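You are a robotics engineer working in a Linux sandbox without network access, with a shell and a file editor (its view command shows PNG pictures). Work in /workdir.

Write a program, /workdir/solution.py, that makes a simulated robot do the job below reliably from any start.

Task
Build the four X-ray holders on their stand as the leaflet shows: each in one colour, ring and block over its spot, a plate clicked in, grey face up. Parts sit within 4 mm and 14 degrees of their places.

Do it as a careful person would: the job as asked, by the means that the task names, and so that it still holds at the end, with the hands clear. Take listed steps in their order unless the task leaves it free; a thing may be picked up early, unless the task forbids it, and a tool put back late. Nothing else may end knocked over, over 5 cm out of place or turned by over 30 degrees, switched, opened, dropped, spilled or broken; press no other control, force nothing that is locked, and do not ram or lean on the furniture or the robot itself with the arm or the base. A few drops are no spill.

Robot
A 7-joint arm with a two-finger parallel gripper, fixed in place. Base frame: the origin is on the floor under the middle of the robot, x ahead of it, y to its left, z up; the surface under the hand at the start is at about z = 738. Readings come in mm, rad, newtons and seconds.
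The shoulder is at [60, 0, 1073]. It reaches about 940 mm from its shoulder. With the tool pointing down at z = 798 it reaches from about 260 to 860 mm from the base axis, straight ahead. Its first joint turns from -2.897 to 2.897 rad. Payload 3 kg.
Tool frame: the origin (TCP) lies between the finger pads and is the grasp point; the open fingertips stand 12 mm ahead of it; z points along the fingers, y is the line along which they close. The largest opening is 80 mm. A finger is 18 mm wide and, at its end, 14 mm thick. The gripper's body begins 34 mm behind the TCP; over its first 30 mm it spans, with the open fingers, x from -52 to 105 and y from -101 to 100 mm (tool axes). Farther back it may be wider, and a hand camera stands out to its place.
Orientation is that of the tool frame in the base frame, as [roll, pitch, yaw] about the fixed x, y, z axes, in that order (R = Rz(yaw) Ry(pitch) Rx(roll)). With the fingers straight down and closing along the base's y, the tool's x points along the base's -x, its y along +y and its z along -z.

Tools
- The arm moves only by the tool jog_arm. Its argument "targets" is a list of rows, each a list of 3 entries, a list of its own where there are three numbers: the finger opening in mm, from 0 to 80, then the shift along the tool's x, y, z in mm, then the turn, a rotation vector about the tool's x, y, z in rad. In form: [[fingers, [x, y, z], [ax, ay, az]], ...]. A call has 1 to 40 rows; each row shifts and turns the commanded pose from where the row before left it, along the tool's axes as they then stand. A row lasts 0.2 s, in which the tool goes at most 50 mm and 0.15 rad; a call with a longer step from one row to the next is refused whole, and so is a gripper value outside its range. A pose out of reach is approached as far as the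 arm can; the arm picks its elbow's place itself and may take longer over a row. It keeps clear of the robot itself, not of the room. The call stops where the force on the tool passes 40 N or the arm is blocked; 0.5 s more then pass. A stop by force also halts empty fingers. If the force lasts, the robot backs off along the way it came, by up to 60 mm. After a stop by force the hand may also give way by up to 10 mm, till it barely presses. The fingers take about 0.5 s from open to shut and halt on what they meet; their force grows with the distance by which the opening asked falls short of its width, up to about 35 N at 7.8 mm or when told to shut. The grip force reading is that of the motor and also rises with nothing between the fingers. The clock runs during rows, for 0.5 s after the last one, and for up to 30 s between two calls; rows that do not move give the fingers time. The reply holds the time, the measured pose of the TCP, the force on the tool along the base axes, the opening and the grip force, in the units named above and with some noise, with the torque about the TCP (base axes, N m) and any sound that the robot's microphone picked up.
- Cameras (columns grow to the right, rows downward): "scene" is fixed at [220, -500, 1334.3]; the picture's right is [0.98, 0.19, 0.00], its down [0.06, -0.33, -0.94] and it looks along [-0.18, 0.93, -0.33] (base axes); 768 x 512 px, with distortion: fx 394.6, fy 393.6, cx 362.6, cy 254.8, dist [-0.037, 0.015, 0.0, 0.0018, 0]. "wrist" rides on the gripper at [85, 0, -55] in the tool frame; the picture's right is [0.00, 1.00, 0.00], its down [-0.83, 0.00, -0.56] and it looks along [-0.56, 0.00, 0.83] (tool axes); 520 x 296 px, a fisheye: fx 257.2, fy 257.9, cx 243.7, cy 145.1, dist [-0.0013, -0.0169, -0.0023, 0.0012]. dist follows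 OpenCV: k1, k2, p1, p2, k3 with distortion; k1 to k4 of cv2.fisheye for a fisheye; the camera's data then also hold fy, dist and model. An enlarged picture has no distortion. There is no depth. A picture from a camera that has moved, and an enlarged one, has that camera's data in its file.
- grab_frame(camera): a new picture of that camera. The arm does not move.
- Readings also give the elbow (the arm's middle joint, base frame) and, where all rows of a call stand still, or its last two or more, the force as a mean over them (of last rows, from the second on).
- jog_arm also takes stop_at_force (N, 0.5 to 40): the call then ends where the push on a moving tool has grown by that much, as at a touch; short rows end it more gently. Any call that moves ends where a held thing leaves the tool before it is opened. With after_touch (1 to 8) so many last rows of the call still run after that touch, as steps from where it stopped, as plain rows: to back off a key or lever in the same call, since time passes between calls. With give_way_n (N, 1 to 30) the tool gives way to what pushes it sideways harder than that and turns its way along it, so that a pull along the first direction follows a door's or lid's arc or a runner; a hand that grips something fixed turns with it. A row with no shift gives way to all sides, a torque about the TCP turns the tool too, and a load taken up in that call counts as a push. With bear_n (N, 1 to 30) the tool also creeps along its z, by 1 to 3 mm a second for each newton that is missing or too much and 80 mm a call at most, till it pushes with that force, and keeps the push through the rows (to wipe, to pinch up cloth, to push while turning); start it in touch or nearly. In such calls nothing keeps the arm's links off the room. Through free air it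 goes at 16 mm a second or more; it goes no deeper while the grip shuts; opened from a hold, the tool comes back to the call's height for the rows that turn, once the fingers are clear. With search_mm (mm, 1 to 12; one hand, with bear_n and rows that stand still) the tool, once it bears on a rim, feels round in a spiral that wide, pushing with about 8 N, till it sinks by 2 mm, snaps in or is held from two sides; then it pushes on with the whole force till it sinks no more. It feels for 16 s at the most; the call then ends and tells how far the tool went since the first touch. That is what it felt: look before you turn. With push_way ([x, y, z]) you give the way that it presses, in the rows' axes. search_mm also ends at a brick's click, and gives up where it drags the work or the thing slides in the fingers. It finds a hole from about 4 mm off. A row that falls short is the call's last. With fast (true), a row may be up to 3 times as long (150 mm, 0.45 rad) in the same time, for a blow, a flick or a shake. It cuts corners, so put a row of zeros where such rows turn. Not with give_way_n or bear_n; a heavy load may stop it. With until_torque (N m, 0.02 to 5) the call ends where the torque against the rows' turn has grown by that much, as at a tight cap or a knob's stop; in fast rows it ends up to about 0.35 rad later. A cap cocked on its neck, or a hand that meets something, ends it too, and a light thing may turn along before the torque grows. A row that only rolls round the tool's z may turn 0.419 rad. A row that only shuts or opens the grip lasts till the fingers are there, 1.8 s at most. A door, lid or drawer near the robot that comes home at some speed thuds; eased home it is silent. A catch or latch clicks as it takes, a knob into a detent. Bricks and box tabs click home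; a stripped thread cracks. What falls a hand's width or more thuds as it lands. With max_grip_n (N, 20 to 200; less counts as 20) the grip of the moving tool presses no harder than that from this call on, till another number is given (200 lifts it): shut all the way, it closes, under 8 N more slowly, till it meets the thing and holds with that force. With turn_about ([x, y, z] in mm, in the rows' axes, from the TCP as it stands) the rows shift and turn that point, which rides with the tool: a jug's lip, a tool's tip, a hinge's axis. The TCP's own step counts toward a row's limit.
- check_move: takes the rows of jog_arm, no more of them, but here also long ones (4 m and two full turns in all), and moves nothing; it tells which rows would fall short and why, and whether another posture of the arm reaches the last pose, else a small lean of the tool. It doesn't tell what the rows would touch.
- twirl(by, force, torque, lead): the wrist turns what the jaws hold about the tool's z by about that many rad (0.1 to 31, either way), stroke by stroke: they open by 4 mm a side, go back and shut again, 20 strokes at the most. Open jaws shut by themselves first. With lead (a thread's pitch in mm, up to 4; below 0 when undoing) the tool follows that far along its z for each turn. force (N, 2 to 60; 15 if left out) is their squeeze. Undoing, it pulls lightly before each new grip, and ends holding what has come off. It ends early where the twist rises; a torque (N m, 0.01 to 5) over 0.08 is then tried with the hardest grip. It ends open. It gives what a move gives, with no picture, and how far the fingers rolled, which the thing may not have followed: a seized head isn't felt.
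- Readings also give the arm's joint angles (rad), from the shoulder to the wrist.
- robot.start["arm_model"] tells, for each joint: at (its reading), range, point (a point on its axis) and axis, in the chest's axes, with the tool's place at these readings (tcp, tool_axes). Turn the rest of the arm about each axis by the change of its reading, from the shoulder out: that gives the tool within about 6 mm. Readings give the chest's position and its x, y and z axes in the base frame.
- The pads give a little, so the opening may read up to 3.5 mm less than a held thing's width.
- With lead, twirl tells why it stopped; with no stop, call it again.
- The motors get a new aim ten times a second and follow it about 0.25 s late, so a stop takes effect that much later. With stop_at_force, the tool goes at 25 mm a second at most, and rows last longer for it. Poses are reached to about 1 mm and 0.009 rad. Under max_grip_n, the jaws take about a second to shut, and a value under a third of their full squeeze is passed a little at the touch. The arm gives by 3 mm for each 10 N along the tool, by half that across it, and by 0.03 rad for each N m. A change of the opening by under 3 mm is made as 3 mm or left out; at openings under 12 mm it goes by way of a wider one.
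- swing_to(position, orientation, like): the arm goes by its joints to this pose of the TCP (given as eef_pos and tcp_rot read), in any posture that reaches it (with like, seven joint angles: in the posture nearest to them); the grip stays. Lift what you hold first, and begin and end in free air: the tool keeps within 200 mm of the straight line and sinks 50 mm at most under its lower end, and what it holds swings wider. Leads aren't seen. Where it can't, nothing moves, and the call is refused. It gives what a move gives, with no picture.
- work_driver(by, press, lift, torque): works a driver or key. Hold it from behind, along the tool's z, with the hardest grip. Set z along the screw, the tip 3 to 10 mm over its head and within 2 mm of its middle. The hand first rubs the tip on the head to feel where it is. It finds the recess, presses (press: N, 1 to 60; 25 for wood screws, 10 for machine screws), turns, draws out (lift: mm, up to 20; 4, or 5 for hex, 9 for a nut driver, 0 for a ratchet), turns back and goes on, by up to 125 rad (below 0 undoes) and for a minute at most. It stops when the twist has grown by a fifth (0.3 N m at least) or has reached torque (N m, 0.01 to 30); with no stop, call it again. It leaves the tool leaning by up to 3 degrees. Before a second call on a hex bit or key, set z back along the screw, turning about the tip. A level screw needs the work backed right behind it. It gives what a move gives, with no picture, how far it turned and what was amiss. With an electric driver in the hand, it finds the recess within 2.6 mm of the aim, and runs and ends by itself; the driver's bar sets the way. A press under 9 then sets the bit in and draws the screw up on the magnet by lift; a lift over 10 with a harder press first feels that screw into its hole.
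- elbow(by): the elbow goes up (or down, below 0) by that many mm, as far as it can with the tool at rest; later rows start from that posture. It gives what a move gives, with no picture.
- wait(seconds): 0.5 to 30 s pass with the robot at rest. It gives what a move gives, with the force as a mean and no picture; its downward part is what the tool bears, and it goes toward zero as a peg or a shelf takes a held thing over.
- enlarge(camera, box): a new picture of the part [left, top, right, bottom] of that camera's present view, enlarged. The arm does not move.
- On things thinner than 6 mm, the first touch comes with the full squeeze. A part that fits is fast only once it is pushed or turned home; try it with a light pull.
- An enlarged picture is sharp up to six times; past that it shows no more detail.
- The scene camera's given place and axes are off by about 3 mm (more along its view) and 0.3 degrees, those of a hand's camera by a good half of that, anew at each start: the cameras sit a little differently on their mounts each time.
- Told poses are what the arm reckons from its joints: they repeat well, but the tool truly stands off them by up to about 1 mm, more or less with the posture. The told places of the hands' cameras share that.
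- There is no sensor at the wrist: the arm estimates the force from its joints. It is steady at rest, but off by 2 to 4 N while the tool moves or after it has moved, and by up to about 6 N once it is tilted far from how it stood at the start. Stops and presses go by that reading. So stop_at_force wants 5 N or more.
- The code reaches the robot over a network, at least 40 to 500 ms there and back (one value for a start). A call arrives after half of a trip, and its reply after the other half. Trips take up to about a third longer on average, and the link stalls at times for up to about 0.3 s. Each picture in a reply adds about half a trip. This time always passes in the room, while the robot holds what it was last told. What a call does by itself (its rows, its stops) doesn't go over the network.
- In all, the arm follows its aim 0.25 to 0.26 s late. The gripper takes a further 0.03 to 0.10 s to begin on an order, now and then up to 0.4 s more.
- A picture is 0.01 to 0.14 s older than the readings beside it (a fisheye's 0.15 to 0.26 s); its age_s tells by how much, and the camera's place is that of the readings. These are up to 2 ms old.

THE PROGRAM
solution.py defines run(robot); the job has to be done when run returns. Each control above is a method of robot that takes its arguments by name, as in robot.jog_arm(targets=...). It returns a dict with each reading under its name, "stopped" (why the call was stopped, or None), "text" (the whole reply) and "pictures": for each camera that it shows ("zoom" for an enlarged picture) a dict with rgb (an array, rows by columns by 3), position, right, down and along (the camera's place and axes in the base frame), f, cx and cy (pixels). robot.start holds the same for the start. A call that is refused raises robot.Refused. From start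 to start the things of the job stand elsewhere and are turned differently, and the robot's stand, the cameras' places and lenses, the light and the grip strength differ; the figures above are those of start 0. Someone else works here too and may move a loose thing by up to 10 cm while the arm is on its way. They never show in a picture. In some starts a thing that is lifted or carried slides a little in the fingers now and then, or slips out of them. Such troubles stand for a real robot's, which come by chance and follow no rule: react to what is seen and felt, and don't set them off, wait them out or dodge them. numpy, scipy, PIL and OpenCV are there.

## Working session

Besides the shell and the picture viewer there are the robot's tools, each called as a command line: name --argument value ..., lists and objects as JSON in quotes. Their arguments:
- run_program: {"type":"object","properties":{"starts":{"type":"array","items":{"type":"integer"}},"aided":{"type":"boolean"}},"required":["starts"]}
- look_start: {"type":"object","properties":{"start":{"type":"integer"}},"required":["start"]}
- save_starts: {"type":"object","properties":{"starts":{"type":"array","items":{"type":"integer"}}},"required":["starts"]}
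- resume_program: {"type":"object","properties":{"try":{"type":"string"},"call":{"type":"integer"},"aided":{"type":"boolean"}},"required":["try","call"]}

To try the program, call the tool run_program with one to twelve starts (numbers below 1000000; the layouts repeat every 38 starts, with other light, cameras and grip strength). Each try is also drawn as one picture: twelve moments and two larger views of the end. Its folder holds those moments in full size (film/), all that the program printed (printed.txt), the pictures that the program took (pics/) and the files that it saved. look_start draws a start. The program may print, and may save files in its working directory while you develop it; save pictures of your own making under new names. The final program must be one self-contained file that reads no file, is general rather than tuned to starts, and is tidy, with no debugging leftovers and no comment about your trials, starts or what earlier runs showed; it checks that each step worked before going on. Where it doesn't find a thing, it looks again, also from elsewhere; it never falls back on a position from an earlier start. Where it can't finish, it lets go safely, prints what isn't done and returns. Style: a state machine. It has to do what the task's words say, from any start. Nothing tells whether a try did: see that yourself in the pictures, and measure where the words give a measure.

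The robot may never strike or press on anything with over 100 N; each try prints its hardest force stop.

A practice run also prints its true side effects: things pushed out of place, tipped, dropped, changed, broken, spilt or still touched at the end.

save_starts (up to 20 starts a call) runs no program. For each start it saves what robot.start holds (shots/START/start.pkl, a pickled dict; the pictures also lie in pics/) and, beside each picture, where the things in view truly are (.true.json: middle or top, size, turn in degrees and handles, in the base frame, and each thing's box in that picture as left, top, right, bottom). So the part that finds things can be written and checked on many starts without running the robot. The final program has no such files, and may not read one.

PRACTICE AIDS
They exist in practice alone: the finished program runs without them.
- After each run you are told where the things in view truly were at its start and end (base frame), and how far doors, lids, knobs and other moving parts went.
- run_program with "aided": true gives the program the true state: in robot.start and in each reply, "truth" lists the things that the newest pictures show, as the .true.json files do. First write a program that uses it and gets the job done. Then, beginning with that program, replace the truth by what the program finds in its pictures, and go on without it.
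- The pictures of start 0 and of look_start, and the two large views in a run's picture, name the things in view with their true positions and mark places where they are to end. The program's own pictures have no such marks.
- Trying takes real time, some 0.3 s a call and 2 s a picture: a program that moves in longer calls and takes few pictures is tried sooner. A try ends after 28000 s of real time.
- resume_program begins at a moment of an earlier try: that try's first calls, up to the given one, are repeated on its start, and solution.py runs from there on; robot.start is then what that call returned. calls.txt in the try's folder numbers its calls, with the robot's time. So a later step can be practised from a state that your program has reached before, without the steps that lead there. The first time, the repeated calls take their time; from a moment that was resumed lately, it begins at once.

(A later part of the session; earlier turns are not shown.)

```bash
cd /workdir && cat src/60_job.py
```

```text
# ---------------------------------------------------------------- the job

State = enum.Enum("State", "FIND_STAND CALIBRATE SURVEY SEARCH CHOOSE LOCATE PLAN SHOVE GRASP LAY_DOWN CARRY ALIGN "
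                           "INSERT VERIFY PRESS RECOVER INSPECT PARK DONE")
MOST_TRIES, MOST_SETBACKS = 20, 80
LIGHT_PUSH, FIRM_PUSH = 10, 29
IN_HAND = (1.5, 1.2, 8, 0.015, 0.15, 0.03)
PROBES = [(0, 0), (0, 0), (0, 1), (0, -1), (1, 0), (-1, 0)]
STAND_VIEWS = [(0, 155, 0, 35, 380), (-78, 85, -75, 55, 220), (78, 85, -75, 55, 220), (78, 85, 0, 12, 220),
               (-78, 85, 0, 12, 220), (-78, 85, 75, 55, 220), (78, 85, 75, 55, 220)]
SURVEY_VIEWS = [(-250, -120, 0), (250, -120, 0), (0, -150, 0)]
SEARCH_VIEWS = [(0, -20, 0), (-150, -200, 0), (200, -200, 0), (0, -20, 70), (0, -20, -70), (330, 40, 0), (420, -200, 0),
                (-400, -150, 0), (-200, 40, 0)]


class Job:
    """The state machine. Each state is a method that returns the next state or raises Setback."""

    def __init__(self, robot):
        self.hand = Hand(robot)
        self.parts, self.grasps = [], []
        self.part = self.pick = self.held = None
        self.setbacks = self.probes = 0

    def run(self):
        state = State.FIND_STAND
        while state is not State.DONE:
            try:
                state = getattr(self, state.name.lower())()
            except Setback as setback:
                print(f"{state.name}, {self.part or 'the stand'}: {setback}")
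                self.setbacks += 1
                state = State.DONE if state in (State.RECOVER, State.PARK) else State.RECOVER
        missing = [str(part) for part in self.parts if not part.done] if self.parts else ["all, as no stand was found"]
        print("Not done: " + "; ".join(missing) if missing else "All four holders are built.")

    # ---- looking

    def room(self, *without):
        return Room(self.hand, [part for part in self.parts if part.pose is not None and part not in without])

    def holder_of(self, part):
        """The part, and what is already mounted of its holder."""
        return [other for other in self.parts if other.colour == part.colour and (other.done or other is part)]

    def mask(self, pictures, *without):
        """Notes what may hide things in the pictures: the fingers, and all known parts but those given."""
        for picture in pictures:
            picture.hiders = picture.fingers + self.room(*without).bodies
        return pictures

    def photo(self, points, *without):
        return self.mask([self.hand.photo(points)], *without)[0]

    def look(self, point, size, swerve, slope, distance, *without):
        """A picture of what lies within size of a point, taken from swerve degrees beside the robot's side."""
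        outward, room = self.hand.outward(point), self.room()
        heading = np.degrees(np.arctan2(outward[1], outward[0])) + swerve
        room.travel(room.viewpoint(point, heading, slope, distance, self.room(*without).bodies), 80)
        return self.photo(point + size * sphere(30), *without)

    def overview(self, x, y, swerve):
        return self.look(np.array([x, y, 30.0]), 200, swerve, 22, 380)

    def missing(self):
        return [part for kind in STEPS for part in self.parts
                if part.kind is kind and part.pose is None and part.tries < MOST_TRIES]

    def find(self, part, pictures, depth, enough):
        """The best fit of a loose part that lies where it can: at most by depth inside other things."""
        room, known = self.room(part), [] if part.pose is None else [fit_loose(pictures, part, part.pose)]
        return best_of((found for found in itertools.chain(known, finds(pictures, part)) if found.share > POSSIBLE and (
            part.is_stored(found.pose) or room.admits(part.kind, found.pose, depth))), enough)

    def measure(self, part, swerve):
        """Finds a loose part at or near its known place, from several sides; tells whether it is there."""
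        kind = part.kind
        for _ in range(2):
            middle, views = part.middle(), [(-25, 28), (25, 28)]
            if kind is ARM:
                views = views + [(0, 0)] if kind.has_fallen(part.pose) else [(-25, 48), (25, 48)]
            pictures = [self.look(middle, kind.solid.radius + 22, swerve + side, slope, 220, part) for side, slope in views]
            found = self.find(part, pictures[::-1], 3, 0.9)
            part.pose = self.room(part).settled(kind, found.pose) if found.share > LIKELY else None
            if part.pose is None or norm(part.middle() - middle) < 25:
                break
        return part.pose is not None

    def take_note(self, pictures, swerve):
        """Finds the missing parts that the pictures show; those that are not plainly in store get a closer look."""
        unsure = []
        for part in self.missing():
            found = self.find(part, self.mask(pictures), 8, 0.8)
            part.pose = found.pose
            if found.pose is not None and (found.share < 0.75 or not part.is_stored(found.pose)):
                unsure.append(part)
        for part in sorted(unsure, key=lambda part: part.middle()[0]):
            self.measure(part, swerve)

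    def measure_held(self, *also):
        """Measures how the part lies in the fingers, where it may have slid or swung; returns the picture if it shows."""
        hand, part = self.hand, self.part
        self.check_hold()
        corners = place(hand.pose @ self.held, part.kind.solid.corners)
        picture = self.photo(np.vstack([corners + 8 * way for way in sphere(12)] + [corners - 20 * Z, *also]), part)
        pads = picture.tool @ shift(z=PAD_MIDDLE)
        plumb = pads @ turn(Y * np.arctan2(pads[2, 0], pads[2, 2]))
        slips = sorted(itertools.product(range(-72, 73, 6), range(0, 25, 6)), key=lambda slip: abs(slip[0]) + slip[1])
        poses = [up(pads @ turn(Y * rad(swing)) @ shift(z=-PAD_MIDDLE) @ self.held, -slide) for swing, slide in slips]
        found = best_of((fit([picture], part.looks(pose), pose, IN_HAND, (5,) + NARROW, plumb) for pose in poses), SURE)
        if found.share < LIKELY:
            return None
        self.held = inv(picture.tool) @ found.pose
        return picture

    def measure_holder(self, part):
        """Looks at the part's holder from two sides and notes which of its parts sit in their seats."""
        socket, *mounted = self.holder_of(part)
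        for sides, slope in (((-30, 30), 52), ((55, -55), 40)):
            point = place(socket.pose, [0, -15, 95])
            pictures = [self.look(point, 75, side, slope, 205, socket, *mounted) for side in sides]
            for other in mounted:
                other.pose = other.seat() if other.base.pose is not None else None
            ringed = any(fit_seated(self.mask(pictures, ring), ring).share > 0.8 for ring in mounted if ring.kind is RING)
            for other in mounted:
                implied = other.kind is ARM and ringed
                other.done = other.base.done and self.is_seated(other, self.mask(pictures, other), implied)
            if all(other.done for other in mounted):
                break

    @staticmethod
    def is_seated(part, pictures, implied):
        """Measures a part at or over its seat. A seated ring hides its arm, but implies that this is seated too."""
        found = fit_seated(pictures, part)
        if found.share < 0.75 and not implied:
            higher = [fit_loose(pictures, part, up(part.seat(), height)) for height in np.arange(0, part.kind.lead + 5, 7)]
            found = max([found] + higher, key=merit)
        part.pose = found.pose if found.share > LIKELY or implied else None
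        return part.pose is not None and part.is_home()

    def is_holding(self):
        return self.hand.width > 0.6

    def check_hold(self):
        if not (self.is_holding() and -3 < self.hand.width - self.pick.grasp.width < 2):
            raise Setback("it does not lie in the fingers as it should")

    def let_go(self, way, gap=10):
        """Opens the fingers by that gap and draws them off by that shift."""
        hand = self.hand
        if self.held is not None:
            self.part.pose, self.held = hand.pose @ self.held, None
        hand.grip(min(hand.width + gap, 80))
        hand.move(shift(*way) @ hand.aim, 100)

    # ---- the states

    def find_stand(self):
        hand, self.parts = self.hand, []
        hand.work_in(np.eye(4))
        picture = hand.photo()
        coloured = np.argwhere(sum(picture.likeness(colour) for colour in ("teal", "purple", "green")) > 0.6)
        toward = np.median(picture.at_height(coloured[:, ::-1], SURFACE_Z), 0) if len(coloured) > 50 else hand.pose[:3, 3]
        for swerve in rad([0, -25, 25, -50, 50, -75, 75]):
            pose = turn(Z * (np.arctan2(toward[1], toward[0]) + swerve)) @ shift(520, 0, SURFACE_Z + 310) @ POINTING_DOWN
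            hand.swing(pose, hand.reaches(pose)[0][0])
            guess = guess_stand(hand.photo(), SURFACE_Z + 25)
            if guess:
                hand.work_in(guess[0])
                self.parts = [part for x, colour in zip(SOCKETS_X, guess[1]) for part in holder(colour, shift(x))]
                return State.CALIBRATE
        return State.DONE

    def calibrate(self):
        """Measures both ends of the stand from three sides, and with it the camera's true place on the hand."""
        hand, sockets = self.hand, [part for part in self.parts if part.kind is STATION]
        looks = [(shape, socket.colour) for shape, socket in zip(STATIONS, sockets)]

        def pictures(views):
            return [self.look(np.array([x, -28, 30.0]), *view, *sockets) for x, *view in views]

        def adopt(found):
            if found.share < POSSIBLE:
                raise Setback("it is not where it seemed to be")
            hand.work_in(hand.frame @ found.pose)

        adopt(fit(pictures(STAND_VIEWS[:1]), looks, np.eye(4), (20, 20, 20, 0.001, 0.001, 0.1), WIDEST, np.eye(4)))
        stand, mount = fit_mount(pictures(STAND_VIEWS), looks)
        adopt(stand)
        hand.mount = mount
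        return State.SURVEY

    def survey(self):
        """Notes where all loose parts lie, so that the hand keeps clear of them. Any of them may have moved."""
        pictures = [self.overview(*view) for view in SURVEY_VIEWS]
        for part in self.parts:
            if not part.done and part.pose is not None:
                found = fit_again(self.mask(pictures, part), part, part.pose)
                part.pose = None if found.share < LIKELY and found.length > 40 else part.pose
        self.take_note(pictures, 0)
        return State.SEARCH if self.missing() else State.CHOOSE

    def search(self):
        """Looks from other places for the parts that are still missing."""
        for x, y, swerve in SEARCH_VIEWS:
            swerve += (0, 20, -20)[self.setbacks % 3]
            self.take_note([self.overview(x, y, swerve + side) for side in (-25, 25)], swerve)
            if not self.missing():
                return State.CHOOSE
        for self.part in self.missing():
            self.part.tries += 7
        raise Setback("it is nowhere to be seen")

    def choose(self):
        """The next part in the leaflet's order. A lost one comes first; one that gave trouble waits its turn."""
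        for kind in STEPS:
            ready = [part for before, part in zip(self.parts, self.parts[1:]) if part.kind is kind and before.done
                     and not part.done and self.holder_of(part)[-1] is part and part.tries < MOST_TRIES]
            if ready:
                self.part = min(ready, key=lambda part: (-1, 0) if part.pose is None else (part.tries // 6, part.middle()[1]))
                self.part.tries += 1
                return State.LOCATE
        return State.INSPECT

    def locate(self):
        part = self.part
        if part.pose is None or not self.measure(part, (0, 0, 45, -45)[part.tries % 4]):
            return State.SURVEY
        return State.VERIFY if part.is_in_line() and (part.is_home() or part.presses < 2) else State.PLAN

    def plan(self):
        """Chooses a grip that can mount the part, or else one that can lay it down better."""
        part, kind, room = self.part, self.part.kind, self.room(self.part)
        if part.misses >= 3:
            return State.SHOVE
        self.grasps = self.room(*self.holder_of(part)).mounting(part, [grasp for grasp in kind.grasps if grasp.final])
        for margin in (1.2, 0.3):
            picks = list(itertools.islice(room.picks(kind, part.pose, self.grasps, margin), 12))
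            if picks:
                self.pick = min(picks, key=lambda pick: pick.cost)
                return State.GRASP
            for self.pick in itertools.islice(room.picks(kind, part.pose, [grasp for grasp, _ in tumbles(kind)], margin), 16):
                if room.lay_down_pose(kind, self.pick.grasp, self.grasps) is not None:
                    return State.GRASP
        return State.SHOVE

    def shove(self):
        """Pushes a part that can't be gripped where it lies gently into the open."""
        hand, part = self.hand, self.part
        part.misses = 0
        part.shoved_from.append(place(part.pose, part.kind.weight_at))
        stroke = self.room(part).shove(part.kind, part.pose, part.shoved_from)
        if not stroke:
            part.tries += 2
            raise Setback("there is no room to grip it or to push it free")
        way_in, first, last, way_out = stroke
        self.room().travel(shift(*way_in) @ first, 0)
        hand.approach(first)
        hand.move(up(last, hand.aim[2, 3] - first[2, 3]), 20, rest=1, stop_at_force=7)
        hand.go(shift(*way_out) @ between(hand.aim, first, 0.1), 60)
        return State.CHOOSE

    def grasp(self):
        hand, part, pick = self.hand, self.part, self.pick
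        part.misses += 1
        self.room().travel(shift(*pick.way_in) @ pick.pose @ pick.grasp.tool, pick.opening)
        found = fit_again([self.photo(part.middle() + (part.kind.solid.radius + 5) * sphere(30), part)], part, pick.pose)
        if found.share < LIKELY or apart(found.pose, pick.pose, pick.grasp.tool[:3, 3])[0] > 4:
            raise Setback("it has moved")
        hand.approach(found.pose @ pick.grasp.tool)
        hand.grip(0, max_grip_n=20 if part.kind is PLATE else 200)
        self.check_hold()
        self.held, part.misses, part.presses = inv(hand.pose) @ found.pose, 0, 0
        hand.go(shift(*pick.way_out) @ hand.aim, 50)
        return State.CARRY if pick.grasp.final else State.LAY_DOWN

    def lay_down(self):
        part, room = self.part, self.room(self.part)
        self.measure_held()
        pose = room.lay_down_pose(part.kind, self.pick.grasp._replace(tool=inv(self.held)), self.grasps)
        if pose is None:
            raise Setback("there is no room to lay it down")
        room.travel(up(pose @ inv(self.held), 25), 0, place(self.held, part.kind.coarse))
        self.check_hold()
        if self.hand.sink(20, 6, 25):
            self.hand.sink(4.5, 6, 6)
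        self.let_go(-STANDOFF * self.hand.aim[:3, 2])
        if self.pick.grasp.final and part.kind is not ARM:
            self.measure_holder(part.base)
        return State.CHOOSE

    def carry(self):
        part = self.part
        self.check_hold()
        self.room(part).travel(up(part.seat() @ inv(self.held), part.kind.lead + 22), 0, place(self.held, part.kind.coarse))
        self.probes = 0
        return State.ALIGN

    def align(self):
        """Brings the part right over its seat, by the way in which it is seen to lie in the fingers."""
        hand, part, kind = self.hand, self.part, self.part.kind
        for _ in range(5):
            picture = self.measure_held(place(up(part.seat(), kind.lead - 15), kind.solid.corners * 1.3))
            grasp = self.pick.grasp._replace(tool=inv(self.held))
            if picture is None or not self.room(*self.holder_of(part)).mounting(part, [grasp]):
                break
            part.pose = hand.pose @ self.held
            base = fit_again(self.mask([picture], part.base), part.base, part.base.pose)
            if base.share < 0.2 and base.length > 30:
                break
            part.base.pose = base.pose if base.share > SURE else part.base.pose
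            over = shift(*np.multiply(PROBES[self.probes], kind.funnel), kind.lead + 8) @ part.seat() @ inv(self.held)
            length, degrees = apart(hand.pose, over)
            if length < 3 and degrees < 1.5:
                hand.creep(up(over, -6), self.held[:3, 3])
                return State.INSERT
            hand.go(over, 60, rest=2)
        return State.LAY_DOWN

    def insert(self):
        """Lowers the part into its seat; where it catches, it is aligned anew and tried a little aside."""
        hand, part, kind = self.hand, self.part, self.part.kind
        start, end = hand.aim, up(part.seat() @ inv(self.held), kind.release)[2, 3]
        idle, hand.clicked = hand.push, False

        def is_home():
            return hand.clicked or hand.pose[2, 3] < end - 2 if kind is PLATE else hand.pose[2, 3] < end + 2

        hand.sink(hand.pose[2, 3] - end + 1.5, 7, 20)
        entered = kind is PLATE or hand.pose[2, 3] < start[2, 3] - 6
        if is_home() or hand.bear_down(idle + (FIRM_PUSH if entered else LIGHT_PUSH), is_home):
            part.latched |= hand.clicked
            self.let_go(30 * Z, 4 if kind is PLATE else 10)
            return State.VERIFY
        hand.go(up(start, 8), 50)
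        self.probes += 1
        return State.ALIGN if self.probes < len(PROBES) else State.LAY_DOWN

    def verify(self):
        part = self.part
        self.measure_holder(part)
        part.done &= part.latched
        if not part.done and part.base.done and part.pose is not None and part.is_in_line() and part.presses < 2:
            return State.PRESS
        return State.CHOOSE

    def press(self):
        """Presses a part that stands proud of its seat home with the fingertips."""
        hand, part = self.hand, self.part
        tool, opening = part.kind.push
        part.presses += 1
        end = part.seat() @ tool
        height = part.pose[2, 3] - part.seat()[2, 3] + 8
        self.room().travel(up(end, part.kind.lead + 20), opening)
        idle, hand.clicked = hand.push, False
        hand.sink(part.kind.lead + 20 - height, 7, 25)
        hand.sink(height, 7, 15)
        hand.bear_down(idle + FIRM_PUSH + 2.5 * part.presses,
                       lambda: hand.clicked or part.kind is not PLATE and hand.pose[2, 3] < end[2, 3] + 1)
        hand.go(up(end, part.kind.lead + 20), 100)
        part.latched |= hand.clicked or part.presses > 1
        return State.VERIFY

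    def recover(self):
        """Frees the hand after a setback. A part that it still holds is laid down, not dropped."""
        hand, part, going_on = self.hand, self.part, self.setbacks < MOST_SETBACKS
        if self.held is not None and not self.is_holding():
            part.pose = self.held = None
        elif self.held is not None and going_on and part.tries < MOST_TRIES + 2:
            part.tries += 1
            hand.move(up(hand.aim, 30), 100)
            return State.LAY_DOWN
        elif self.held is not None:
            hand.sink(hand.pose[2, 3] - BENCH_Z, 6, 25)
        self.let_go(-30 * hand.aim[:3, 2])
        if not going_on:
            return State.PARK
        return State.FIND_STAND if hand.mount is MOUNT else State.CHOOSE

    def inspect(self):
        """A last look at each holder, as later work may have disturbed it."""
        done = [part for part in self.parts if part.done]
        for self.part in done:
            if self.part.kind is ARM:
                self.measure_holder(self.part)
        return State.PARK if all(part.done for part in done) else State.CHOOSE

    def park(self):
        self.hand.move(up(self.hand.aim, max(0, 280 - self.hand.aim[2, 3])))
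        return State.DONE


def run(robot):
    Job(robot).run()
```

```bash
cd /workdir && cat src/40_arm.py src/50_plan.py
```

```text
# ---------------------------------------------------------------- the robot

LINKS = np.array([[60, 0, 1073], [0, 0, 0], [0, 0, 316], [82.5, 0, 0], [-82.5, 0, 384], [0, 0, 0], [-88, 0, 207.0]])
JOINTS_LOW = np.array([-2.7, -1.6, -1.2, 0.72, -2.0, -0.42, -3.52])
JOINTS_HIGH = np.array([2.7, 1.6, 1.2, 2.9, 2.0, 3.0, 1.95])
SURFACE_Z = 738.0
POINTING_DOWN = turn(Y * np.pi)


class Setback(Exception):
    """A step did not go as planned."""


def forward(joints):
    """For rows of joint angles: the tool's poses, and the joints' places and axes (base frame)."""
    count = len(joints)
    poses, places, axes = np.tile(np.eye(4), (count, 1, 1)), [], []
    for k, link in enumerate(LINKS):
        i, j, axis = (2, 0, 1) if k % 2 else (0, 1, 2)
        step = np.tile(shift(*link), (count, 1, 1))
        step[:, i, i] = step[:, j, j] = np.cos(joints[:, k])
        step[:, j, i], step[:, i, j] = np.sin(joints[:, k]), -np.sin(joints[:, k])
        poses = poses @ step
        places.append(poses[:, :3, 3])
        axes.append(poses[:, :3, axis])
    return poses, np.stack(places, 1), np.stack(axes, 1)


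def postures(goals):
    """Joint angles with a raised elbow for tool poses (base frame), and which of them are in easy reach."""
    wrist = goals[:, :3, 3] - 207 * goals[:, :3, 2] - LINKS[0]
    heading = np.arctan2(wrist[:, 1], wrist[:, 0])
    yaw = np.arctan2(-goals[:, 0, 1] - goals[:, 1, 0], goals[:, 1, 1] - goals[:, 0, 0])
    joints = np.tile([0, 0.5, 0, 1.7, 0, 0.95, 0], (len(goals), 1))
    joints[:, 0], joints[:, 6] = heading, (heading - yaw + 1.25 * np.pi) % (2 * np.pi) - 1.25 * np.pi
    for pull in [0.4] * 22 + [0] * 4:
        poses, places, axes = forward(joints)
        turns = Rotation.from_matrix(goals[:, :3, :3] @ poses[:, :3, :3].swapaxes(1, 2)).as_rotvec()
        error = np.c_[(goals - poses)[:, :3, 3] / 400, turns]
        slopes = np.concatenate([np.cross(axes, places[:, -1:] - places) / 400, axes], 2)
        beyond = joints - np.clip(joints, JOINTS_LOW + 0.15, JOINTS_HIGH - 0.15)
        wish = -pull * (joints * [0, 0, 1, 0, 0.5, 0, 0] + 3 * beyond)
        rest = error - np.einsum("nj,njk->nk", wish, slopes)
        step = wish + (slopes @ np.linalg.solve(slopes.swapaxes(1, 2) @ slopes + 1e-3 * np.eye(6), rest[..., None]))[..., 0]
        joints = joints + step * np.minimum(1, 0.4 / (np.abs(step).max(1, keepdims=True) + 1e-9))
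    return joints, (np.abs(error).max(1) < 1e-3) & ((joints > JOINTS_LOW) & (joints < JOINTS_HIGH)).all(1)


class Hand:
    """The robot's hand and its camera, moved by poses in the working frame."""

    def __init__(self, robot):
        self.robot = robot
        self.frame, self.mount, self.white = np.eye(4), MOUNT, np.ones(3)
        self.lens = None
        self.clicked = False
        self.read(robot.start)
        self.aim, self.opening, self.steady = self.pose, min(self.width, 80.0), True

    def work_in(self, frame):
        change = inv(frame) @ self.frame
        self.frame, self.pose, self.aim = frame, change @ self.pose, change @ self.aim

    def read(self, reply):
        pose = shift(*reply["eef_pos"])
        pose[:3, :3] = Rotation.from_euler("xyz", reply["tcp_rot"]).as_matrix()
        self.pose = inv(self.frame) @ pose
        self.joints = np.array(reply["joint angles"], float)
        self.width = reply["width"]
        self.push = reply.get("mean force", reply["force"])[2]
        self.clicked |= any(sound in str(reply.get("heard")) for sound in ("snap", "click"))

    def call(self, control, **arguments):
        """Runs a control that moves; tells whether it ran to its end."""
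        try:
            reply = getattr(self.robot, control)(**arguments)
        except self.robot.Refused as refusal:
            raise Setback(f"{control} was refused: {refusal}") from None
        self.read(reply)
        return not reply["stopped"] and "out of reach" not in reply["text"]

    def move(self, goal, speed=200, rest=0, **options):
        """Goes straight to a pose at about that speed in mm/s; tells whether it got there unstopped."""
        length, degrees = apart(self.aim, goal)
        count = int(max(1, np.ceil(length / (0.2 * speed)), np.ceil(degrees / 7)))
        way = [between(self.aim, goal, k / count) for k in range(count + 1)] + [goal] * rest
        steps = [twist(inv(a) @ b).round(6).tolist() for a, b in zip(way, way[1:])]
        rows = [[float(self.opening), step[:3], step[3:]] for step in steps]
        arrived = all(self.call("jog_arm", targets=rows[k:k + 40], **options) for k in range(0, len(rows), 40))
        self.aim, self.steady = goal if arrived else self.pose, arrived and rest >= 2
        return arrived

    def go(self, goal, speed=200, rest=0, **options):
        """A move through free air."""
        if not self.move(goal, speed, rest, **options):
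            raise Setback("the arm stopped on its way")
        length, degrees = apart(self.pose, goal)
        if length > 2 or degrees > 1:
            self.aim = self.pose

    def creep(self, goal, point):
        """Sinks to a pose in steps; each takes out the sideways error that is left at a point in tool axes."""
        for left in (4.5, 3, 1.5, 0):
            error = place(goal, point) - place(self.pose, point)
            self.go(shift(*error * [0.8, 0.8, 1] + left * Z) @ self.aim, 50, rest=1)

    def approach(self, goal):
        """Goes gently to a pose at which the fingertips may just touch the ground, and eases off if they do."""
        near = between(goal, self.aim, min(1, 5 / max(apart(goal, self.aim)[0], 1)))
        if not (self.move(near, 25, stop_at_force=8) and self.move(goal, 8, rest=1, stop_at_force=8)):
            if apart(self.pose, goal)[0] > 2.5:
                raise Setback("the fingers met something")
            self.move(shift(z=0.3) @ self.pose)

    def sink(self, depth, force, speed):
        """Goes straight down by that depth, or till the push has grown by that force."""
        return self.move(shift(z=-depth) @ self.aim, speed, rest=1, stop_at_force=force)

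    def bear_down(self, force, is_home):
        """Pushes down step by step till is_home() or till the push reaches that force, then eases off."""
        for _ in range(24):
            if is_home() or self.push > force or not self.move(shift(z=-2.5) @ self.aim, rest=1):
                break
        home = is_home()
        self.move(shift(z=self.pose[2, 3] - self.aim[2, 3]) @ self.aim, 50)
        return home

    def swing(self, goal, joints, halvings=3):
        """Goes to a pose by turning all joints evenly; a way that is refused is tried in two halves."""
        base = self.frame @ goal
        try:
            arrived = self.call("swing_to", position=base[:3, 3].tolist(), like=joints.tolist(),
                                orientation=Rotation.from_matrix(base[:3, :3]).as_euler("xyz").tolist())
        except Setback:
            if not halvings:
                raise
            halfway = (self.joints + joints) / 2
            self.swing(inv(self.frame) @ forward(halfway[None])[0][0], halfway, halvings - 1)
            return self.swing(goal, joints, halvings - 1)
        self.aim, self.steady = goal if arrived else self.pose, False
        if not arrived:
            raise Setback("the arm stopped on its way")

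    def grip(self, opening, **options):
        self.opening = opening
        self.move(self.aim, rest=2, **options)

    def reaches(self, poses):
        return postures(self.frame @ np.reshape(poses, (-1, 4, 4)))

    def shoulder(self):
        return place(inv(self.frame), LINKS[0])

    def outward(self, point):
        """The level direction from the robot's shoulder to a point."""
        return unit((point - self.shoulder()) * [1, 1, 0])

    def photo(self, points=None):
        """A picture of the whole view, or an enlarged one of the part that holds the points."""
        if not self.steady:
            self.steady = self.call("wait", seconds=0.5)
        if points is None:
            data = self.robot.grab_frame(camera="wrist")["pictures"]["wrist"]
            self.lens = Lens(data)
            rgb = data["rgb"].reshape(-1, 3).astype(float)
            rgb = rgb[(rgb.min(1) > 40) & (rgb.max(1) < 250)]
            self.white = np.median(rgb / rgb.mean(1, keepdims=True), axis=0) if len(rgb) else self.white
        else:
            uv = np.clip(self.lens.pixels(place(inv(self.pose @ self.mount), points)), 0, self.lens.size)
            half = np.minimum(max(np.ptp(uv, axis=0).max() / 2, 42), self.lens.size / 2)
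            middle = np.clip((uv.min(0) + uv.max(0)) / 2, half, self.lens.size - half)
            window = np.r_[middle - half, middle + half].astype(int).tolist()
            data = self.robot.enlarge(camera="wrist", box=window)["pictures"]["zoom"]
        picture = Picture(data, inv(self.frame), self.mount, self.white)
        picture.fingers = [(FINGER, picture.tool @ turn(Z * side) @ shift(y=self.width / 2 - 0.7)) for side in (0, np.pi)]
        picture.hiders = picture.fingers
        return picture


# ---------------------------------------------------------------- planning the moves

FINGER_SKIN, PALM_SKIN = np.vstack([FINGER.corners, skin(FINGER.pieces, 6)]), np.vstack([PALM.corners, skin(PALM.pieces, 16)])
NO_LOAD = np.zeros((0, 3))
STANDOFF, TOP_HEIGHT = 45.0, 390
JOINT_LEVERS = (700, 600, 600, 400, 250, 250, 120)
Pick = namedtuple("Pick", "cost grasp pose opening way_in way_out")
Tumble = namedtuple("Tumble", "cost down landing drop")


def up(pose, height):
    return shift(z=height) @ pose


def tilt(tool):
    return angle(tool[..., :3, 2], -Z)


def finger_points(opening):
    points = FINGER_SKIN + Y * opening / 2
    return np.vstack([points, points * [1, -1, 1]])


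class Room:
    """The free space among the fixed things and the parts. A missing part may be on its seat, or still in store."""

    def __init__(self, hand, parts):
        self.hand = hand
        known = [(part.kind, part.pose) for part in parts if part.pose is not None]
        feared = [(part.kind, pose) for part in parts if part.pose is None and part.base.done
                  for pose in [part.seat(), up(part.seat(), part.kind.lead)] + part.kind.stores * (part.tries == 0)]
        points = np.vstack([FIXED_POINTS] + [place(pose, kind.coarse) for kind, pose in known + feared])
        self.points = points[points[:, 2] > ground(points) + 0.7]
        self.bodies = [(FIXTURES, np.eye(4))] + [(kind.solid, pose) for kind, pose in known]
        self.tree = cKDTree(self.points)
        self.roofs = cKDTree(np.vstack([NO_LOAD] + [place(part.pose, part.kind.coarse) for part in parts
                                                    if part.done and part.kind in (RING, BLOCK)]))

    def around(self, points):
        """The points' distance from the nearest thing."""
        return self.tree.query(points, distance_upper_bound=90)[0].min(initial=90)

    def admits(self, kind, pose, depth):
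        """Whether a part at that pose would reach no deeper than that into the ground or another thing."""
        points = place(pose, kind.coarse)
        return (points[:, 2] > ground(points, -depth) - depth).all() and all(
            shape.distance(place(inv(at), points)).min() > -depth for shape, at in self.bodies)

    def settled(self, kind, pose):
        """A measured pose kept out of the ground, and set exactly on it if the part lies free there."""
        points, down = place(pose, kind.coarse), -pose[2, :3]
        rest, floor = kind.landings[(kind.landings @ down).argmax()], ground(points)
        free = self.around(points) > 3 and np.ptp(floor) == 0 and (points[:, 2] - floor).min() < 3 and angle(down, rest) < 8
        if free:
            pose = pose @ about(kind.looks[0][0].middle, tip_onto(rest, down))
            points = place(pose, kind.coarse)
        depth = (ground(points, -3) - points[:, 2]).max()
        return up(pose, depth if free else max(depth, 0))

    def for_hand(self, tool, opening, load=NO_LOAD):
        """The clearance of the hand and its load. Fingertips may brush the ground; the palm keeps off."""
        near = place(inv(tool), self.points)
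        near = near[((near > [-80, -130, -300]) & (near < [140, 130, 40])).all(1)]
        fingers, palm, load = (place(tool, points) for points in (finger_points(opening), PALM_SKIN, load))
        return min(finger_room(near[np.abs(near[:, 0]) < 40], opening), PALM.distance(near).min(initial=99) - 3,
                   (fingers[:, 2] - ground(fingers, 1)).min() + 1.8, (palm[:, 2] - ground(palm, 8)).min() - 3,
                   WALL_X - np.abs(palm[:, 0]).max(), self.around(load), (load[:, 2] - ground(load)).min(initial=99))

    def open_above(self, tool, opening, margin):
        """Whether the hand can come straight down to a pose with that clearance."""
        return all(self.for_hand(up(tool, height), opening) > margin for height in range(0, 141, 20))

    def open_between(self, first, last, load):
        """Whether the hand keeps clear while the joints turn evenly from one posture to another."""
        shares = np.linspace(0, 1, 2 + int(norm((last - first) * JOINT_LEVERS) / 12))
        way = inv(self.hand.frame) @ forward(first + np.outer(shares, last - first))[0]
        return all(self.for_hand(pose, self.hand.width, load) > 15 for pose in way)

    def travel(self, goal, opening, load=NO_LOAD):
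        """Takes the hand up, across and down to a pose, by the lowest way that is clear."""
        hand = self.hand
        for height in range(0, TOP_HEIGHT + 1, 30):
            start, end = (up(pose, max(0, height - pose[2, 3])) for pose in (hand.aim, goal))
            first, last = hand.reaches([start, end])[0]
            if start[2, 3] > hand.aim[2, 3]:
                if height < TOP_HEIGHT and not self.open_between(first, last, load):
                    continue
                hand.go(start)
            if self.open_between(hand.joints, last, load):
                break
        hand.swing(end, last)
        hand.opening = opening
        hand.go(goal, rest=3)

    def viewpoint(self, point, heading, slope, distance, hiders):
        """The clear tool pose that best sees the point from about that heading and slope off the vertical (degrees)."""
        options = sorted(itertools.product(range(-120, 121, 20), (0, -12, 12, -24, 24), (0, 50, 100, 180)),
                         key=lambda option: abs(option[0]) + abs(option[1]) + option[2] / 3)
        poses = []
        for swerve, dip, farther in options:
            pose = turn(Z * rad(heading + swerve)) @ turn(Y * rad(CAMERA_SLOPE - slope - dip)) @ POINTING_DOWN
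            poses.append(shift(*(point - place(pose @ MOUNT, Z * (distance + farther)))) @ pose)
        blind = None
        for pose, easy in zip(poses, self.hand.reaches(poses)[1]):
            if easy and self.open_above(pose, 80, 20):
                if not hidden(hiders, place(pose, MOUNT[:3, 3]), point[None]).any():
                    return pose
                blind = pose if blind is None else blind
        return self.hand.aim if blind is None else blind

    def picks(self, kind, lying, grasps, margin):
        """Yields the ways in which the hand can take a part that lies at that pose, the likeliest first."""
        options = [(grasp, lying @ symmetry) for symmetry in kind.symmetries for grasp in grasps]
        tools = np.array([pose @ grasp.tool for grasp, pose in options]).reshape(-1, 4, 4)
        upright = np.nonzero(tilt(tools) < 75)[0]
        if not len(upright):
            return
        joints, easy = self.hand.reaches(tools[upright])
        easy &= self.hand.reaches(up(tools[upright] @ shift(z=-STANDOFF), 130))[1]
        costs = [options[k][0].cost + 0.1 * tilt(tools[k]) + abs(q[6] + 0.8) + 30 * max(0, 0.35 - q[5])
                 + 4 * (k >= len(grasps)) for k, q in zip(upright, joints)]
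        for cost, k in sorted(zip(np.array(costs)[easy], upright[easy])):
            (grasp, pose), tool = options[k], tools[k]
            openings, shut = [], self.for_hand(tool, grasp.width + 2)
            for gap in (14, 9, 5):
                opening, room = min(grasp.width + gap, 80), shut
                for back in (0, 6, 14, 24, 35):
                    room = min(room, self.for_hand(tool @ shift(z=-back), opening)) if room > margin else room
                if room > margin:
                    openings.append((cost + 2 * max(0, 4 - room) + 0.6 * (14 - gap), opening))
            if openings:
                cost, opening = min(openings)
                ways = self.ways(tool, opening, place(pose, kind.coarse))
                if ways:
                    yield Pick(cost, grasp, pose, opening, *ways)

    def ways(self, tool, opening, load):
        """The shifts from a pose to where the hand comes from, and to where it can rise with its load; or None."""
        def is_free(way):
            shifts = np.vstack([np.linspace(0.1 * way, way, 15), np.linspace(way, way + 150 * Z, 40)])
            return self.open_above(shift(*way) @ tool, opening, 4) and all(
                self.for_hand(shift(*s) @ tool, opening) > 0 for s in shifts[4:15:3]) and np.isinf(
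                self.roofs.query(load + shifts[:, None], distance_upper_bound=1.2)[0]).all()

        for back in np.outer((-STANDOFF, -2 * STANDOFF), tool[:3, 2]):
            if is_free(back):
                return back, 35 * Z if is_free(35 * Z) else back
        return None

    def mounting(self, part, grasps):
        """Those of the grasps by which the hand can bring the part into its seat."""
        tools = part.seat() @ np.array([grasp.tool for grasp in grasps])
        low, high = up(tools, part.kind.release), up(tools, part.kind.lead + 22)
        easy = self.hand.reaches(low)[1] & self.hand.reaches(high)[1]
        return [grasp for grasp, tool, ok in zip(grasps, low, easy) if ok and self.open_above(tool, grasp.width + 10, 1)]

    def lay_down_pose(self, kind, grasp, finals):
        """A pose for the held part over a clear place of the mat, from which it can be taken better."""
        tool, tumble = grasp.tool, best_tumble(kind, grasp)
        held = tip_onto(tumble.down, -Z) @ shift(*-kind.solid.middle)
        landed = tip_onto(held[:3, :3] @ tumble.landing, -Z) @ held
        held, landed = (up(pose, drop - place(pose, kind.solid.corners)[:, 2].min())
                        for pose, drop in ((held, tumble.drop), (landed, 0)))
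        better = finals if is_easy(kind, tumble) else [other for other, after in tumbles(kind) if is_easy(kind, after)]
        spots = [np.array([x, y, 0.0]) for x in range(-290, 291, 20) for y in range(-230, 0, 20)]
        spots = sorted((spot for spot in spots if ground(spot, 45) == 0), key=lambda spot: (
            0.03 * norm(spot - self.hand.pose[:3, 3]) + 0.08 * norm(spot - self.hand.shoulder())
            - min(self.around([spot + 10 * Z]), kind.solid.radius + 20)))
        for spot in spots[:12] + spots[12:60:6]:
            places = [shift(*spot) @ turn(Z * yaw) for yaw in rad(np.arange(0, 360, 20))]
            places.sort(key=lambda at: angle((at @ landed)[:3, :3] @ kind.back, self.hand.outward(spot)))
            for at, easy in zip(places, self.hand.reaches(np.array(places) @ held @ tool)[1]):
                points = place(at @ held, kind.coarse)
                if not easy or ground(points, -3).any() or ground(points, 10).any() or self.around(points) < 10:
                    continue
                if all(self.open_above(at @ held @ tool @ shift(z=-back), grasp.width + 10, 1.2)
                       for back in (0, 20, STANDOFF)) and any(self.picks(kind, at @ landed, better, 1.5)):
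                    return at @ held
        return None

    def shove(self, kind, pose, shunned):
        """A level stroke of the shut fingers that pushes a part into the open and to none of the shunned places."""
        points, middle = place(pose, kind.coarse), place(pose, kind.weight_at)
        wishes = []
        for heading, length in itertools.product(rad(np.arange(0, 360, 15)), (12, 25, 45, 70)):
            way = turn(Z * heading)[:3, 0]
            passed = [points + way * s for s in np.linspace(5, length, length // 4)]
            end = middle + way * length
            if end[1] > min(-280, middle[1]) and all(norm((end - other)[:2]) > 8 for other in shunned) and all(
                    self.admits(kind, shift(*way * s) @ pose, 2) for s in range(5, length + 1, 4)):
                astray = norm(end[:2] - np.clip(end[:2], (-280, -230), (280, -180)))
                wishes.append((0.5 * astray + 0.1 * length - min(self.around(passed[-1]), 22), heading, length))
        axes = [(lean / 5 + abs(np.sin(yaw)), turn(Z * yaw) @ turn(-Y * rad(lean)) @ POINTING_DOWN)
                for yaw in rad(np.arange(0, 360, 15)) for lean in (0, 25, 45, 60, 70)]
        for (_, heading, length), (_, tool) in sorted(itertools.product(sorted(wishes)[:30], axes), key=lambda s: s[0][0] + s[1][0]):
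            way, tool = turn(Z * heading)[:3, 0], turn(Z * heading) @ tool
            tool = shift(*middle[:2]) @ tool @ shift(z=-8)
            tool = up(tool, -place(tool, finger_points(0))[:, 2].min())
            for height in np.arange(max(points[:, 2].min(), ground(middle)) + 0.8, points[:, 2].max() - 1.5, 3)[:6]:
                stroke = self.stroke(up(tool, height), way, length, points)
                if stroke:
                    return stroke
        return None

    def stroke(self, tool, way, length, points):
        """A clear stroke through a pose that moves the points by that length: where it comes from, begins and ends."""
        def at(distance):
            return shift(*way * distance) @ tool

        if self.for_hand(at(length - 40), 0) < -10:
            return None
        touch = next((s for s in range(-80, 10, 2) if finger_room(place(inv(at(s)), points), 0) < 1), None)
        if touch is None or not all(self.for_hand(at(s), 0) > 1.5 for s in np.linspace(touch + length, touch - 5, 12)):
            return None
        first, last = at(touch - 5), at(touch + length)
        ways = [self.ways(end, 0, NO_LOAD) for end in (first, last)]
        if all(ways) and self.hand.reaches([first, last])[1].all() and all(
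                finger_room(place(inv(first), points - s), 0) > 1 for s in np.linspace(0, 2 * ways[0][1], 12)):
            return ways[0][1], first, last, ways[1][1]
        return None


def best_tumble(kind, grasp):
    """How to let go of a part that is held like that, so that it settles as near to upright as it can."""
    level = np.nonzero(kind.downs @ grasp.tool[:3, 2] > 0.3)[0]
    downs, landings, finger = kind.downs[level], kind.landings[level], FINGER.corners + Y * (grasp.width / 2 + 5)
    body, fingers, palm = ((downs @ points.T).max(1) for points in (
        kind.solid.corners, place(grasp.tool, np.vstack([finger, finger * [1, -1, 1]])), place(grasp.tool, PALM.corners)))
    drops = np.maximum(0, np.maximum(fingers, palm + 6) - body)
    left = np.min([3 * angle(landings, bottom) + 110 * k for k, bottom in enumerate(kind.bottoms)], 0)
    doubts = np.exp(-kind.margins[level] / (10 + np.minimum(drops, 10)))
    costs = (left + 0.7 * angle(downs, landings) + 400 * doubts + drops * (1.5 + drops / 20)
             + 100 * np.abs((downs - landings) @ grasp.tool[:3, 1]) + 0.3 * angle(downs, grasp.tool[:3, 2]))
    k = costs.argmin()
    return Tumble(costs[k], downs[k], landings[k], drops[k])


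@functools.cache
def tumbles(kind):
    """All grasps of a kind as ways to lay it down, each with its best tumble."""
    pairs = [(grasp, best_tumble(kind, grasp)) for grasp in kind.grasps]
    return [(grasp._replace(cost=2 * grasp.cost + tumble.cost, final=False), tumble) for grasp, tumble in pairs]


def is_easy(kind, tumble):
    """Whether the part will then lie so that it can be taken and mounted."""
    return angle(tumble.landing, kind.bottoms[0]) < 25
```

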